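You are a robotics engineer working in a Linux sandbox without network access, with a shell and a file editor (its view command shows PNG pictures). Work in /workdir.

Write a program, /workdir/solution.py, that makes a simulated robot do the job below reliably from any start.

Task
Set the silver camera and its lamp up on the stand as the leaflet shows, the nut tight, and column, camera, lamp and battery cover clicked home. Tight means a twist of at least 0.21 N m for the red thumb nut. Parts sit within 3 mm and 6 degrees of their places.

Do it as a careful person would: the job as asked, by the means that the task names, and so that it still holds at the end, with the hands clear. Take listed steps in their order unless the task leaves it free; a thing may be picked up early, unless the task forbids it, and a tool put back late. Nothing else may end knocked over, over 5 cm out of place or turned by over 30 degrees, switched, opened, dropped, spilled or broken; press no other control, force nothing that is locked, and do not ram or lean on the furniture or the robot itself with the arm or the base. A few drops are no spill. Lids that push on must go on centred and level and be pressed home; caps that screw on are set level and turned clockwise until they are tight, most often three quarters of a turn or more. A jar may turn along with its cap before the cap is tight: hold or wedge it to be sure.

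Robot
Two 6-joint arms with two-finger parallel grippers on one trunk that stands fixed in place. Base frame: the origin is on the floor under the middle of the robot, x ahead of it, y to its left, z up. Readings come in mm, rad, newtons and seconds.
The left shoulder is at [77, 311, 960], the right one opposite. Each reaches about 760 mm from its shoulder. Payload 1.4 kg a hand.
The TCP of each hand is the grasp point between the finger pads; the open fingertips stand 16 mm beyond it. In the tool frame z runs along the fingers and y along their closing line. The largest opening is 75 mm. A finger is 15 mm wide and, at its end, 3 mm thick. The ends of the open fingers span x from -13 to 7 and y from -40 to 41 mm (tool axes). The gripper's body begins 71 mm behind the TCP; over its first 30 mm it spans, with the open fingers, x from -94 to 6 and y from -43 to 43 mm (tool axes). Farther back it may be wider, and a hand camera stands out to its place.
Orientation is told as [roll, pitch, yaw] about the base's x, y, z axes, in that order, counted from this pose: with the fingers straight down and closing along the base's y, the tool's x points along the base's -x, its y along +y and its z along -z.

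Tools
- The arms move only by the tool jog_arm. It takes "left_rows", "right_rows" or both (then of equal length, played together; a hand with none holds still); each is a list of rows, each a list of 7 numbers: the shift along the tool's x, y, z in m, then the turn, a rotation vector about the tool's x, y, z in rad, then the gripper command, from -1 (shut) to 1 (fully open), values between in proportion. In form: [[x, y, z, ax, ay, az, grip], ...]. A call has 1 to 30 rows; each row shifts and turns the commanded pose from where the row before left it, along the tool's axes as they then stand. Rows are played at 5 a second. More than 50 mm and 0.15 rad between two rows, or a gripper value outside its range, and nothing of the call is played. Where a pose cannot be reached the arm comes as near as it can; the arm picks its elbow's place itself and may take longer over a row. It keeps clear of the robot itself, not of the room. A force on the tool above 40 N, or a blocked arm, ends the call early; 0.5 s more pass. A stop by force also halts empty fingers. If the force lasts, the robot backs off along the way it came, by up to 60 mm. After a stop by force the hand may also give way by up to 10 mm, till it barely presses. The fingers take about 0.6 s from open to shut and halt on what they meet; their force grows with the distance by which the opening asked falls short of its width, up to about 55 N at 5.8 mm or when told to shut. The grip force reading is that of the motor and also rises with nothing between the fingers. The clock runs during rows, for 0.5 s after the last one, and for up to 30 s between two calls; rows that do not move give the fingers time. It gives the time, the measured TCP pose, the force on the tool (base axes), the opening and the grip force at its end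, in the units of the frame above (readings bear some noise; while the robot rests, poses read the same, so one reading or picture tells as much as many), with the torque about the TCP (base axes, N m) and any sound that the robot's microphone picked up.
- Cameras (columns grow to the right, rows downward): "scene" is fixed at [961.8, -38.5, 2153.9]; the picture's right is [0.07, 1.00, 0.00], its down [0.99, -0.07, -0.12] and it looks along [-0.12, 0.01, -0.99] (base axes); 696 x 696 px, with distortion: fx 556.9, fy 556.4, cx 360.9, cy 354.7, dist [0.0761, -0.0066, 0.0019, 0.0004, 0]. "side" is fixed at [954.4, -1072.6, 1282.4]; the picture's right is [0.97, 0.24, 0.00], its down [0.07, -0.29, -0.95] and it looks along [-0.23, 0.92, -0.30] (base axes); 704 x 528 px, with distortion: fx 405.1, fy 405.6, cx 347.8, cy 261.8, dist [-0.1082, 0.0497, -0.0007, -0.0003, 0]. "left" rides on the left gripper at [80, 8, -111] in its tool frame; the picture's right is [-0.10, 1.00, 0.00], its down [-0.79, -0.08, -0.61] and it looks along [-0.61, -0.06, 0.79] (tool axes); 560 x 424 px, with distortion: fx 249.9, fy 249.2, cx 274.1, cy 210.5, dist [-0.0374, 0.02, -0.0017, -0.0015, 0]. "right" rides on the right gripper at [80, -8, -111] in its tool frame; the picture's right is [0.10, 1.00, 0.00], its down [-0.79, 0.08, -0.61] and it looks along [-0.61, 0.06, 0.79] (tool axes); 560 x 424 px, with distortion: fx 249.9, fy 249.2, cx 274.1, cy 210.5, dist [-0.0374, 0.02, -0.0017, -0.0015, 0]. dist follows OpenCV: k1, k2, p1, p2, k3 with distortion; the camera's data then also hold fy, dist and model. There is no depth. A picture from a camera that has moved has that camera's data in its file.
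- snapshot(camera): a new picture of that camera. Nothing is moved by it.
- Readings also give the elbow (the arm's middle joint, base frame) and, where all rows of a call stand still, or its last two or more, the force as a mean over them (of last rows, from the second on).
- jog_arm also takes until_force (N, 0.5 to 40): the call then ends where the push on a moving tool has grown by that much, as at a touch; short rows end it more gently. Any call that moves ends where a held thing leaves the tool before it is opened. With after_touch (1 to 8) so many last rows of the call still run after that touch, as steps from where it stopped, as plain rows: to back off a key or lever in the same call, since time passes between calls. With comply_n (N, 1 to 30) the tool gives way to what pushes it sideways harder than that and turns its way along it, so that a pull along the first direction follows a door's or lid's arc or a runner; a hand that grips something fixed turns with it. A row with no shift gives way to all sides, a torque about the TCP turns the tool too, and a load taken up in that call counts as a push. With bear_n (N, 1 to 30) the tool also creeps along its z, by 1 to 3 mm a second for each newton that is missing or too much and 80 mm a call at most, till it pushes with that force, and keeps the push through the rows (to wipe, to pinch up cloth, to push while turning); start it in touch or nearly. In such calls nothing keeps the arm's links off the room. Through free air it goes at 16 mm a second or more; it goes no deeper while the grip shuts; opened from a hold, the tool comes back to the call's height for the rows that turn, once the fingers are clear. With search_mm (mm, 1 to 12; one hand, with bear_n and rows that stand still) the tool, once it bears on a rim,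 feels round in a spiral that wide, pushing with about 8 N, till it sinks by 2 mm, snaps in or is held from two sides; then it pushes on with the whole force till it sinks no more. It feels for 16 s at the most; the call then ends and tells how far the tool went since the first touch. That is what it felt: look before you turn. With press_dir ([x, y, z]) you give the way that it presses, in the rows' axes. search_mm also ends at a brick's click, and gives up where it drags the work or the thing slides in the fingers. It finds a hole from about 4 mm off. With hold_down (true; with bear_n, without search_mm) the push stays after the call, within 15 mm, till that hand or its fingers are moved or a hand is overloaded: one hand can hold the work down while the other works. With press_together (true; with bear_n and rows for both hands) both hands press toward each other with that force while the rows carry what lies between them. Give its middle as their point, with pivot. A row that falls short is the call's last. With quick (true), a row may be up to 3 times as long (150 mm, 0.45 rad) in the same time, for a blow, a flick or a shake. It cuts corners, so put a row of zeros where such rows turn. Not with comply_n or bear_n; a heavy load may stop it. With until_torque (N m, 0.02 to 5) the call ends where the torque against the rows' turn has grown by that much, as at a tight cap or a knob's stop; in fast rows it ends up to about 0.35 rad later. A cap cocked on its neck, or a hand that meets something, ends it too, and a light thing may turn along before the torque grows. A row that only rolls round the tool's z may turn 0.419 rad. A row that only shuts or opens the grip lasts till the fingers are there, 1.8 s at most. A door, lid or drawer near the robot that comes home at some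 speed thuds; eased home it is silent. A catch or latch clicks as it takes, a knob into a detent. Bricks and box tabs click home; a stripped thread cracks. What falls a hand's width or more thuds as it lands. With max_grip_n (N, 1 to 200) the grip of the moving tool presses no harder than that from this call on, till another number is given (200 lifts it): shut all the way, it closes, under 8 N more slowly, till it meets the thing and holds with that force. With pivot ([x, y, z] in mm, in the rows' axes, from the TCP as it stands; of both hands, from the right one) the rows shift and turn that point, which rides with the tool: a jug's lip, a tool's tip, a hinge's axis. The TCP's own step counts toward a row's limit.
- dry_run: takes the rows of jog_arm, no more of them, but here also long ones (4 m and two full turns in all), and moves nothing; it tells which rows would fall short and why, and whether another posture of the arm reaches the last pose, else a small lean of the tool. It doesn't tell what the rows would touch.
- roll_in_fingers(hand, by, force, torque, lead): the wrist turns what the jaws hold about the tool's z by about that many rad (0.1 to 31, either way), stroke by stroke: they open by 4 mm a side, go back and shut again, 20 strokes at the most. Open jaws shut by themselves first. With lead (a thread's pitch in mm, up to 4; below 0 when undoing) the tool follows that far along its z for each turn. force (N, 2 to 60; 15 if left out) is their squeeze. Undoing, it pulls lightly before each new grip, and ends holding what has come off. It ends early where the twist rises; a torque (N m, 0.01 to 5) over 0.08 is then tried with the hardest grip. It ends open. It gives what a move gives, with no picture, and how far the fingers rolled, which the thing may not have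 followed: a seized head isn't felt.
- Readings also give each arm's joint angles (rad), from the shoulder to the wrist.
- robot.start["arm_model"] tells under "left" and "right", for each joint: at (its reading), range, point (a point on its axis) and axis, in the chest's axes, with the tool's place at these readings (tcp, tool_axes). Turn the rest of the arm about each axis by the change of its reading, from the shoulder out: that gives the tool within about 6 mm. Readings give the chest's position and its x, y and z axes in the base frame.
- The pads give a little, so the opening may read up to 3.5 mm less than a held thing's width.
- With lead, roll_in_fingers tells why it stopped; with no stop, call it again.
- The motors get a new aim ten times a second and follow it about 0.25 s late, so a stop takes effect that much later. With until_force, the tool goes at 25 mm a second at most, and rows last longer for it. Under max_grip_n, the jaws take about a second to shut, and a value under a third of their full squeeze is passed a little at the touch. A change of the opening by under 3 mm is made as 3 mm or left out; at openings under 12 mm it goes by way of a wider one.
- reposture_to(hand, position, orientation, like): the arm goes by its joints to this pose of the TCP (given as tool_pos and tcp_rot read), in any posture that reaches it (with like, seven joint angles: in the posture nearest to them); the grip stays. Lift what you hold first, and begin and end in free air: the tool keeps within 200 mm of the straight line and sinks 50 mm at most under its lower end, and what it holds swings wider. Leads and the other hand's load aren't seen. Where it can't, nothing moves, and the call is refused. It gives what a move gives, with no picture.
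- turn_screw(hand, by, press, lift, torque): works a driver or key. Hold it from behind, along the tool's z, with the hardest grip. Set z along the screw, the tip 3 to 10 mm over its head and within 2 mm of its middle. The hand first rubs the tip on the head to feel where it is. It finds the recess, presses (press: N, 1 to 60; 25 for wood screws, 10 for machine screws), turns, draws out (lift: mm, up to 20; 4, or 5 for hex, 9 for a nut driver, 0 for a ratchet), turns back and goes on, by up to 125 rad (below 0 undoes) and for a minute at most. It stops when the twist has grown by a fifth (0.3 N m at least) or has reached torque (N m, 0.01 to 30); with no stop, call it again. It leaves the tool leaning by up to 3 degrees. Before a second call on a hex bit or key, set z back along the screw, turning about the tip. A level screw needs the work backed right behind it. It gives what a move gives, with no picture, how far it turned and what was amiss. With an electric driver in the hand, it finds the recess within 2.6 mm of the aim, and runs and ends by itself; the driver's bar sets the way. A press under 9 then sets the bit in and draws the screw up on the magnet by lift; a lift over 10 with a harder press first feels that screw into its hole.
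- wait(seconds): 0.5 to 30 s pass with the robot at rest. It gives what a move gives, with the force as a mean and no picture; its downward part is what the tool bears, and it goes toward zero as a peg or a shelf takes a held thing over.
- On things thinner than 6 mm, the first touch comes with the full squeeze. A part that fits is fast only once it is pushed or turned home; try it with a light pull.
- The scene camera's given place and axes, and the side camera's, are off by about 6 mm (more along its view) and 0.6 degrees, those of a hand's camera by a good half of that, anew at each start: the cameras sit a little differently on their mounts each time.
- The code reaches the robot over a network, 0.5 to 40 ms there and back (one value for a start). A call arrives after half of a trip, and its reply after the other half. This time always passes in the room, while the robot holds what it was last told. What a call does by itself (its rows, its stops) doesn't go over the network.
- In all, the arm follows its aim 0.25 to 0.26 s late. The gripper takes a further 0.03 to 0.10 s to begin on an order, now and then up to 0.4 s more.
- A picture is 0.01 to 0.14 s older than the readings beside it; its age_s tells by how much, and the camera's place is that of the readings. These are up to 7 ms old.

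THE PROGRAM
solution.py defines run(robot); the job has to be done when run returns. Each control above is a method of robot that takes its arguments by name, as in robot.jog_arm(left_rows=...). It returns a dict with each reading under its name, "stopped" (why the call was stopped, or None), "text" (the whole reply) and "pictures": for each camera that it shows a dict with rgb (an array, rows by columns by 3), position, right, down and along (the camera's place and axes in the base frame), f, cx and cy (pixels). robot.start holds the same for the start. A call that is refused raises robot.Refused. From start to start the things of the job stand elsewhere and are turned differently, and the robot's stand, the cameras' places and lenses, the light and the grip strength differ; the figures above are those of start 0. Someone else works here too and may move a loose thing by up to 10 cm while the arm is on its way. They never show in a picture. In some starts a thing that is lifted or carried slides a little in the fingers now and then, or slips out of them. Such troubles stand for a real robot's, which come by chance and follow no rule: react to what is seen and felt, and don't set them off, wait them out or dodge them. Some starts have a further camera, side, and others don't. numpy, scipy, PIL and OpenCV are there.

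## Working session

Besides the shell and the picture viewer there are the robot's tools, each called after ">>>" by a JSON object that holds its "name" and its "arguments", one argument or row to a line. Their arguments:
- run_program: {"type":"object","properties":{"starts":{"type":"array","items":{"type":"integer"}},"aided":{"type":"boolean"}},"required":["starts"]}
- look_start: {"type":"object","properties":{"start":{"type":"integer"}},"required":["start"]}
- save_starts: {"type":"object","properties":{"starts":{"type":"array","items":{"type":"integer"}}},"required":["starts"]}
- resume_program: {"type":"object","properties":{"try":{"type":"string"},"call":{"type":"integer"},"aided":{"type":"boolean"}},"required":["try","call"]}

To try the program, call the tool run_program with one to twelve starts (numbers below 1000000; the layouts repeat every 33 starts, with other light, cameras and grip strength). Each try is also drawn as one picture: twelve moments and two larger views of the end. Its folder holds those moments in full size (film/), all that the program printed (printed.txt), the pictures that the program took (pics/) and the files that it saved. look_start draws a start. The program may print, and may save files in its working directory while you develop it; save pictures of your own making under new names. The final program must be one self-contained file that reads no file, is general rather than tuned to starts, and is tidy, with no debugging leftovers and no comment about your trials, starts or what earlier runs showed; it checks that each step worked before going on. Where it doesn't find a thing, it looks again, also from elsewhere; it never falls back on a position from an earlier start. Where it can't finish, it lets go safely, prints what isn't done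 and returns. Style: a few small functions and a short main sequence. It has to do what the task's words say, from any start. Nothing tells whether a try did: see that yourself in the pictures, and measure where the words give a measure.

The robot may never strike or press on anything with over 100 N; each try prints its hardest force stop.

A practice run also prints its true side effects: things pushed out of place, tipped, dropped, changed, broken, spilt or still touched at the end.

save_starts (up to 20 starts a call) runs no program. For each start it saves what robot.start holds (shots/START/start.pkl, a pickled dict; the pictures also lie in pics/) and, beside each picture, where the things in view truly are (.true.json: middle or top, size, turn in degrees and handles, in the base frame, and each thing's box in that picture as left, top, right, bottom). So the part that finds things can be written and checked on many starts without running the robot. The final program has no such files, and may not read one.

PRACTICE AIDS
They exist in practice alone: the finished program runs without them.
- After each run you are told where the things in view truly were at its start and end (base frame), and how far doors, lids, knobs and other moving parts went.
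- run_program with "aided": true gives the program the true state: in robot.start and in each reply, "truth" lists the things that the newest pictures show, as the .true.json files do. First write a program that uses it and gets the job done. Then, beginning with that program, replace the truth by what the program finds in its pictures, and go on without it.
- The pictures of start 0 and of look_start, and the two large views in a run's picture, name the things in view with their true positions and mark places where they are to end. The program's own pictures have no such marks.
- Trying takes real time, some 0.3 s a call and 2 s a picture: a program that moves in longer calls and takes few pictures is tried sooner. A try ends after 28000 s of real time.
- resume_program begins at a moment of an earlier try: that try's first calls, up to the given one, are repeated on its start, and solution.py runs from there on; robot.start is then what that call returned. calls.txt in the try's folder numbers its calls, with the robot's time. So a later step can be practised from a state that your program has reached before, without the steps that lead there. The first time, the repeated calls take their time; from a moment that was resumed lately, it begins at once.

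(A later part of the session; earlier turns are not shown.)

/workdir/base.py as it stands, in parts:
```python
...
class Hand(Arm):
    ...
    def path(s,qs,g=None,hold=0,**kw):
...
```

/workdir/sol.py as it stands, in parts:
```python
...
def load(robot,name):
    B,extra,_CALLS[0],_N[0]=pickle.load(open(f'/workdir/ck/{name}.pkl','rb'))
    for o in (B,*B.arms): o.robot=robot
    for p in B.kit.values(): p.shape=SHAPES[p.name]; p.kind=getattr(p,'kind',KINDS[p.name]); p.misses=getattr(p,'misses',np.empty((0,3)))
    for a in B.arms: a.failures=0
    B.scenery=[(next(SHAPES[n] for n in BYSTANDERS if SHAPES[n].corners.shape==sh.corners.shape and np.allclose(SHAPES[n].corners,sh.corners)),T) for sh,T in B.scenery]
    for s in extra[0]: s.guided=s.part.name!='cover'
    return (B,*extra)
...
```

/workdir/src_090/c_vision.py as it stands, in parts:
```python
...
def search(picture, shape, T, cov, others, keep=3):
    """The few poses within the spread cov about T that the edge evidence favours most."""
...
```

View /workdir/runs/091_start174/film.png

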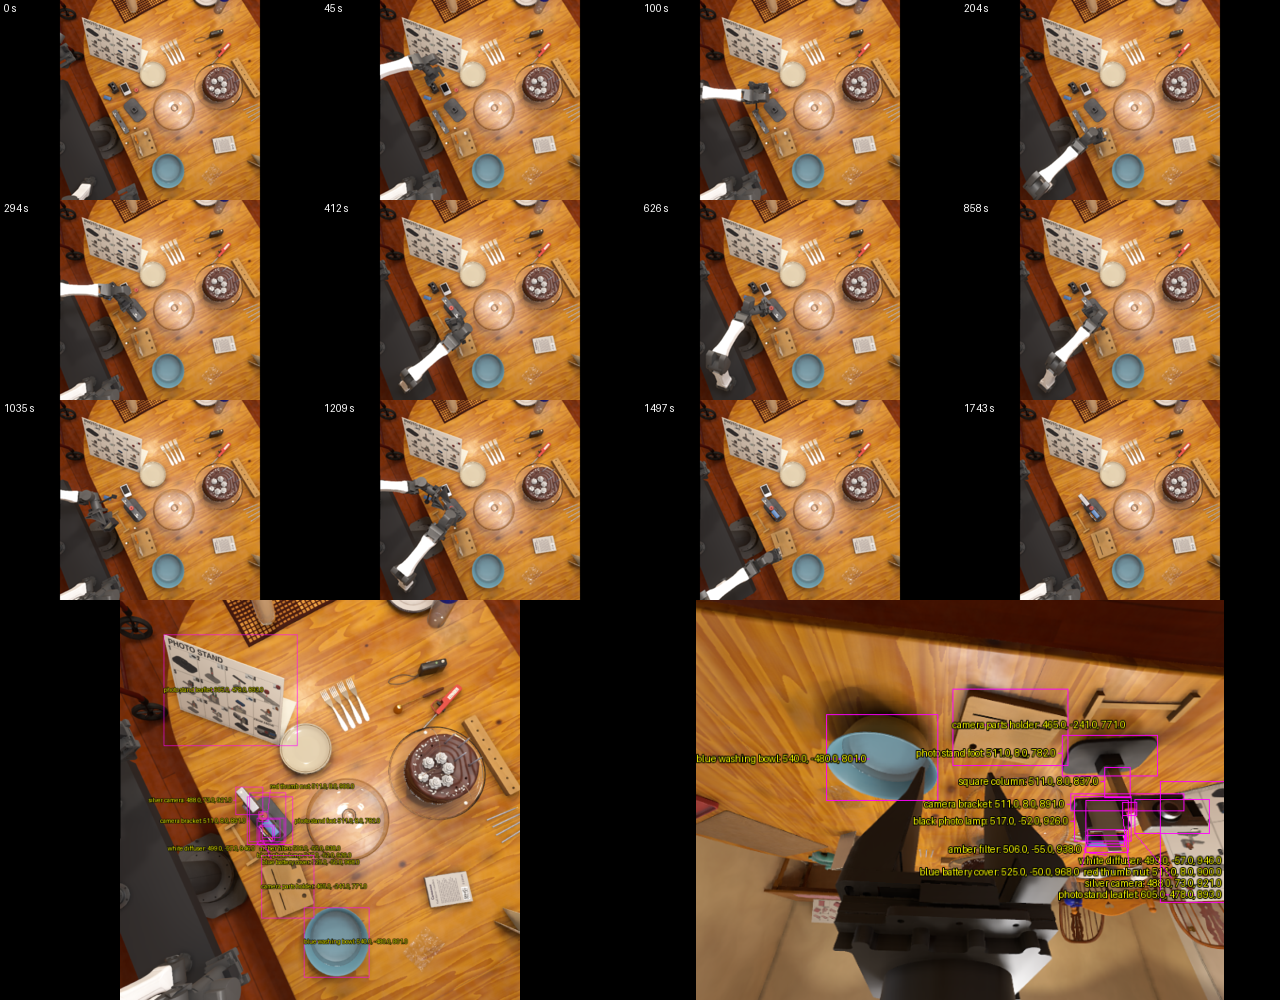

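View /workdir/runs/091_start177/film.png

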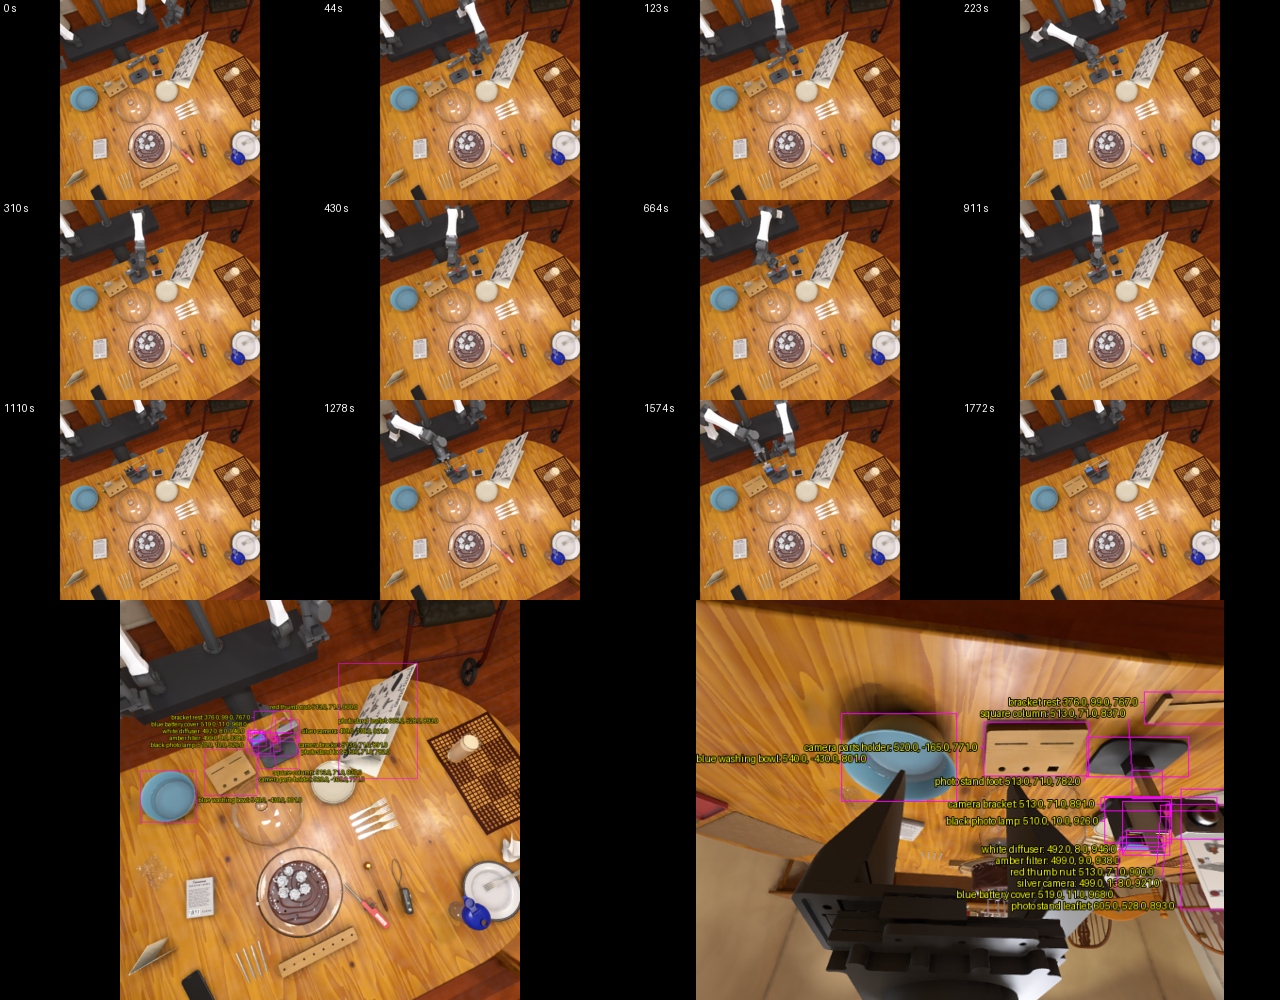

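```bash
cd /workdir && cat > t37.py <<'E'
import sys,glob,json,os,re,numpy as np,cv2
# hand pictures that show the lamp's top from nearby
def pics(run):
    fs=[f for f in glob.glob(f'runs/{run}/pics/*.png') if re.search(r'_(left|right)\.png',f)]
    return sorted(fs,key=lambda f:int(os.path.basename(f).split('_')[0]))
rows=[]
for run,top in (('090_start168',(491,-167,962)),('091_start175',(510,-151,962)),('091_start177',(519,11,962))):
    out=[]
    for f in pics(run):
        d=json.load(open(f[:-4]+'.json')); r=np.array(top)-d['position']; z=r@d['along']
        if z<60 or np.linalg.norm(r)>300: continue
        u,v=d['cx']+d['f']*(r@d['right'])/z,d['cy']+d['f']*(r@d['down'])/z
        im=cv2.imread(f); h=int(d['f']*55/z)
        if not(10<u<550 and 10<v<414) or r[2]>-15: continue
        c=cv2.getRectSubPix(im,(2*h,2*h),(u,v)); c=cv2.resize(c,(128,128),interpolation=cv2.INTER_CUBIC)[::-1,::-1].copy()
        c=(255*(c/255)**.7).astype(np.uint8)
        cv2.putText(c,os.path.basename(f)[:5],(2,12),0,.45,(0,255,255),1); out.append(c)
    print(run,len(out))
    n=len(out); out=out[int(n*.35):int(n*.35)+36]
    out+= [np.zeros((128,128,3),np.uint8)]*(36-len(out))
    rows+=[np.hstack(out[i:i+12]) for i in (0,12,24)]+[np.full((6,128*12,3),255,np.uint8)]
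cv2.imwrite('v/a.png',np.vstack(rows))
E
rm -f v/a.png; python t37.py
```

```text
090_start168 40
091_start175 47
091_start177 40
```

View /workdir/v/a.png

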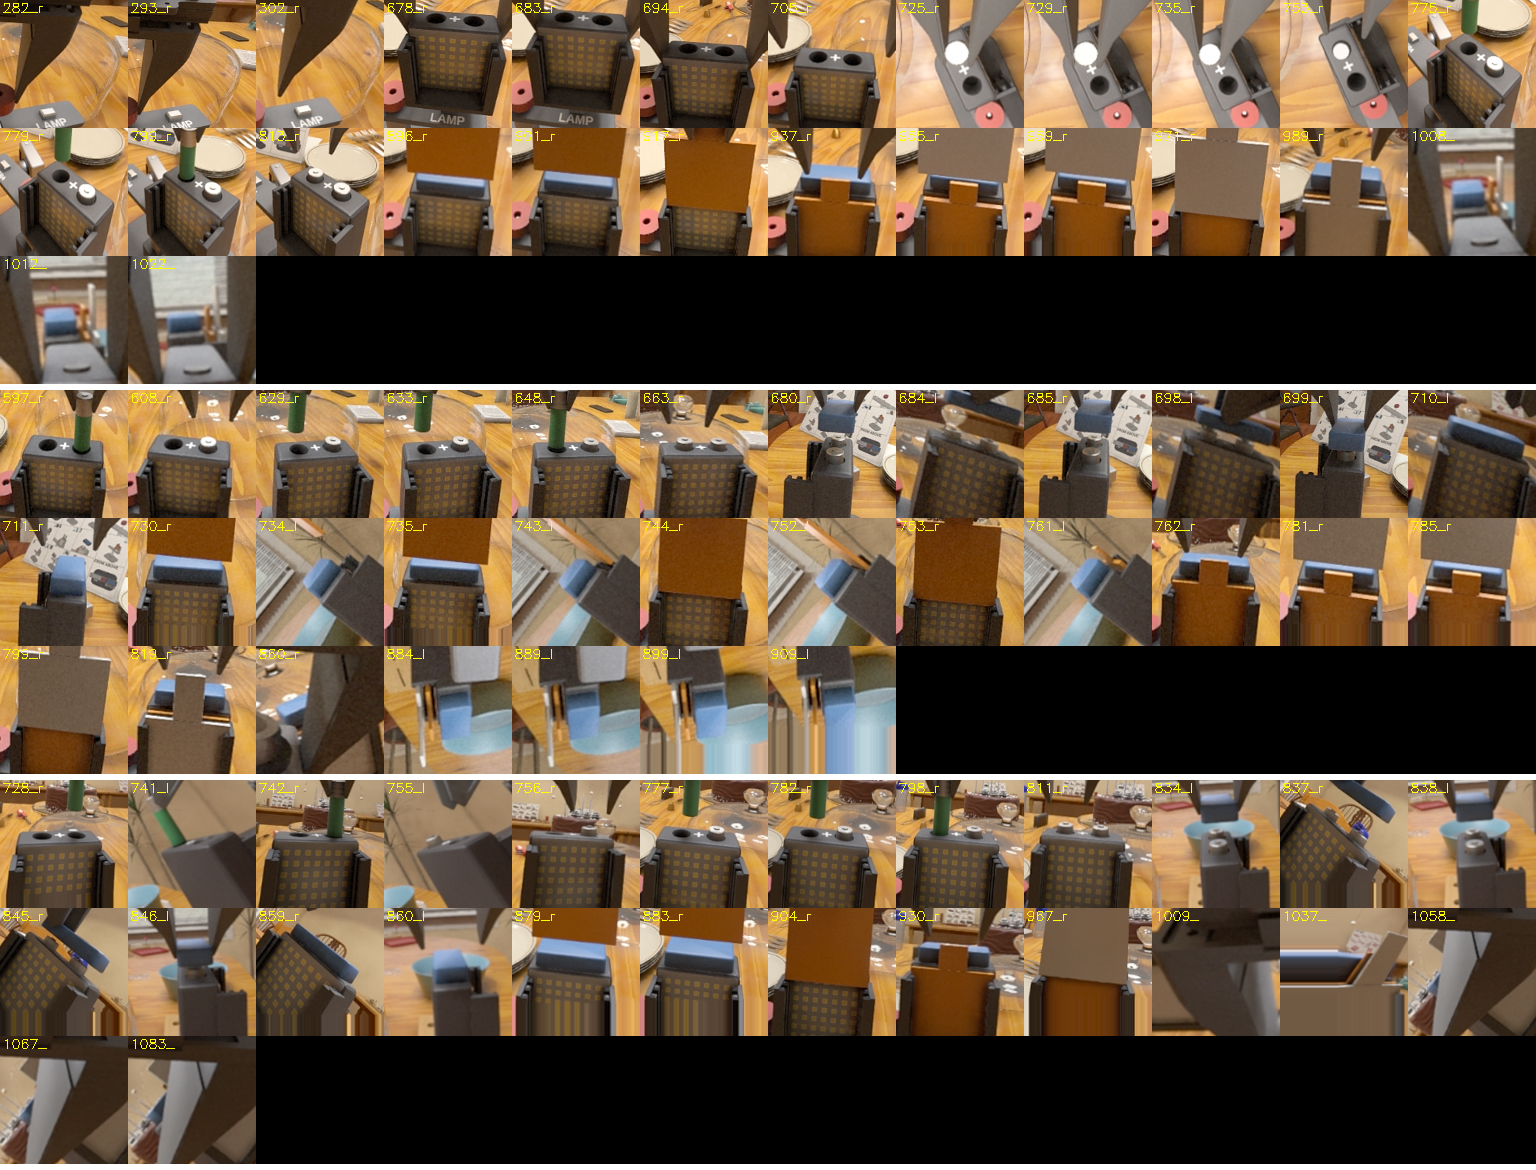

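```bash
cd /workdir && ls runs/091_start174/pics | grep scene.png | tr '\n' ' '; echo; ls runs/090_start168/pics | grep scene.png | tr '\n' ' '; echo; ls runs/091_start177/pics | grep scene.png | tr '\n' ' '; echo; ls runs/091_start178/pics | grep scene.png | tr '\n' ' '
cat > t38.py <<'E'
import sys,glob,os,re,numpy as np,cv2
run=sys.argv[1]; num=lambda f:int(os.path.basename(f).split('_')[0])
fs=sorted((f for f in glob.glob(f'runs/{run}/pics/*.png') if 'side' not in f),key=num)
sc=[i for i,f in enumerate(fs) if 'scene' in f and num(f)>400]
i=sc[0]; out=[]
for f in fs[i-5:i+7]:
    im=cv2.imread(f); im=cv2.resize(im[230:480,60:390] if 'scene' in f else im[::-1,::-1],(400,303)); im=(255*(im/255)**.75).astype(np.uint8)
    cv2.putText(im,os.path.basename(f),(2,16),0,.55,(0,255,255),2); out.append(im)
cv2.imwrite('v/a.png',np.vstack([np.hstack(out[k:k+4]) for k in (0,4,8)]))
E
rm -f v/a.png; python t38.py 091_start174
```

```text
000_scene.png 001_scene.png 008_scene.png 589_scene.png 
000_scene.png 001_scene.png 008_scene.png 120_scene.png 625_scene.png 
000_scene.png 001_scene.png 008_scene.png 688_scene.png 701_scene.png 
000_scene.png 001_scene.png 008_scene.png 597_scene.png 598_scene.png 894_scene.png 
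```

View /workdir/v/a.png

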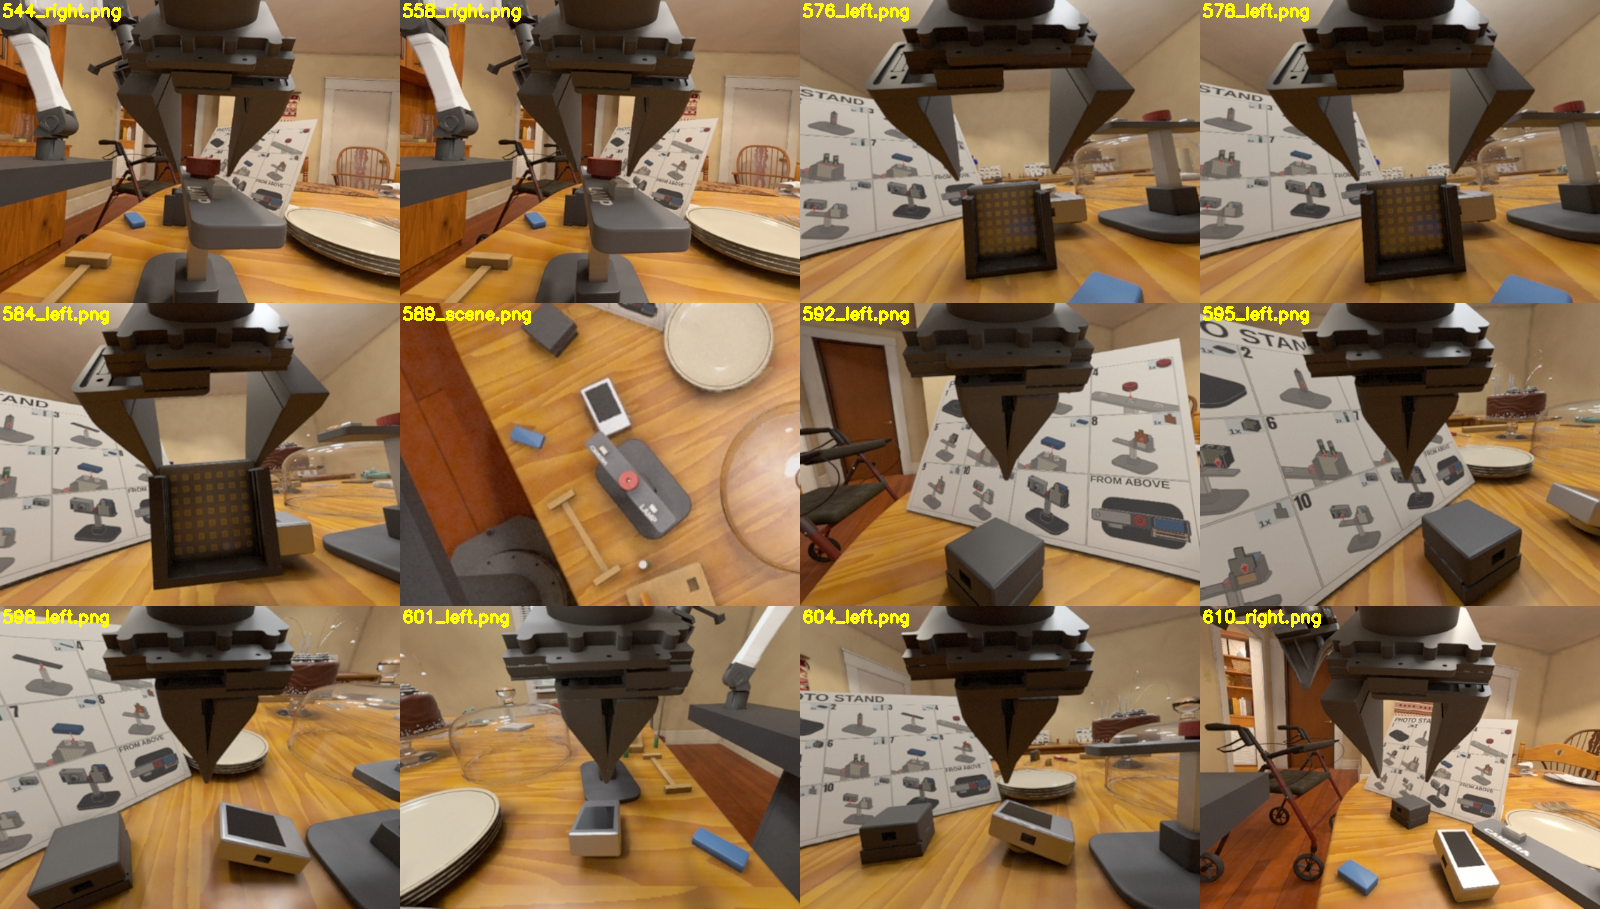

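```bash
cd /workdir && cmp solution.py runs/091_start179/solution.py && cmp solution.py runs/090_start168/solution.py && echo identical; grep -n -i -E "\b(trial|debug|todo|truth|aided|earlier run|start [0-9]+)\b|open\(|import (os|sys|pickle|json)" solution.py; tail -48 solution.py
```

```text
identical
# ---------------------------------------------------------------- the job

def make_room(bench, seats):
    """Where the growing stand would shut a loose part in, move that part or its neighbour aside now."""
    require(bench.foot.known, 'the foot is not found')
    empty_hands(bench)
    for k, part in enumerate(seat.part for seat in seats):
        if part.known and not part.parent and not ways_after(bench, part, seats[:k]):
            unblock(bench, part, seats[:k])


def persist(bench, step, *arguments):
    """Try a step until it works; before each try, see what the hands hold and look for whatever is in doubt."""
    for _ in range(12):
        try:
            for arm in bench.arms:
                if arm.held:
                    check_held(bench, arm)
            survey(bench)
            step(bench, *arguments)
            return True
        except (Trouble, bench.robot.Refused) as trouble:
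            print('Trouble: %s.' % trouble)
    return False


def empty_hands(bench):
    for arm in bench.arms:
        if arm.held:
            put_down(bench, arm)


def hands_off(bench):
    empty_hands(bench)
    for arm in bench.arms:
        park(bench, arm)


def run(robot):
    bench = Bench(robot)
    left = seats_of(bench.kit)
    find_scenery(bench)
    persist(bench, make_room, left)
    while left and persist(bench, fasten if left[0].part.name == 'nut' else install, left[0]):
        left.pop(0)
    with contextlib.suppress(Trouble, robot.Refused):
        hands_off(bench)
    print('Not done: %s.' % ', '.join('the ' + seat.part.name for seat in left) if left else 'The camera and its lamp are set up.')
```

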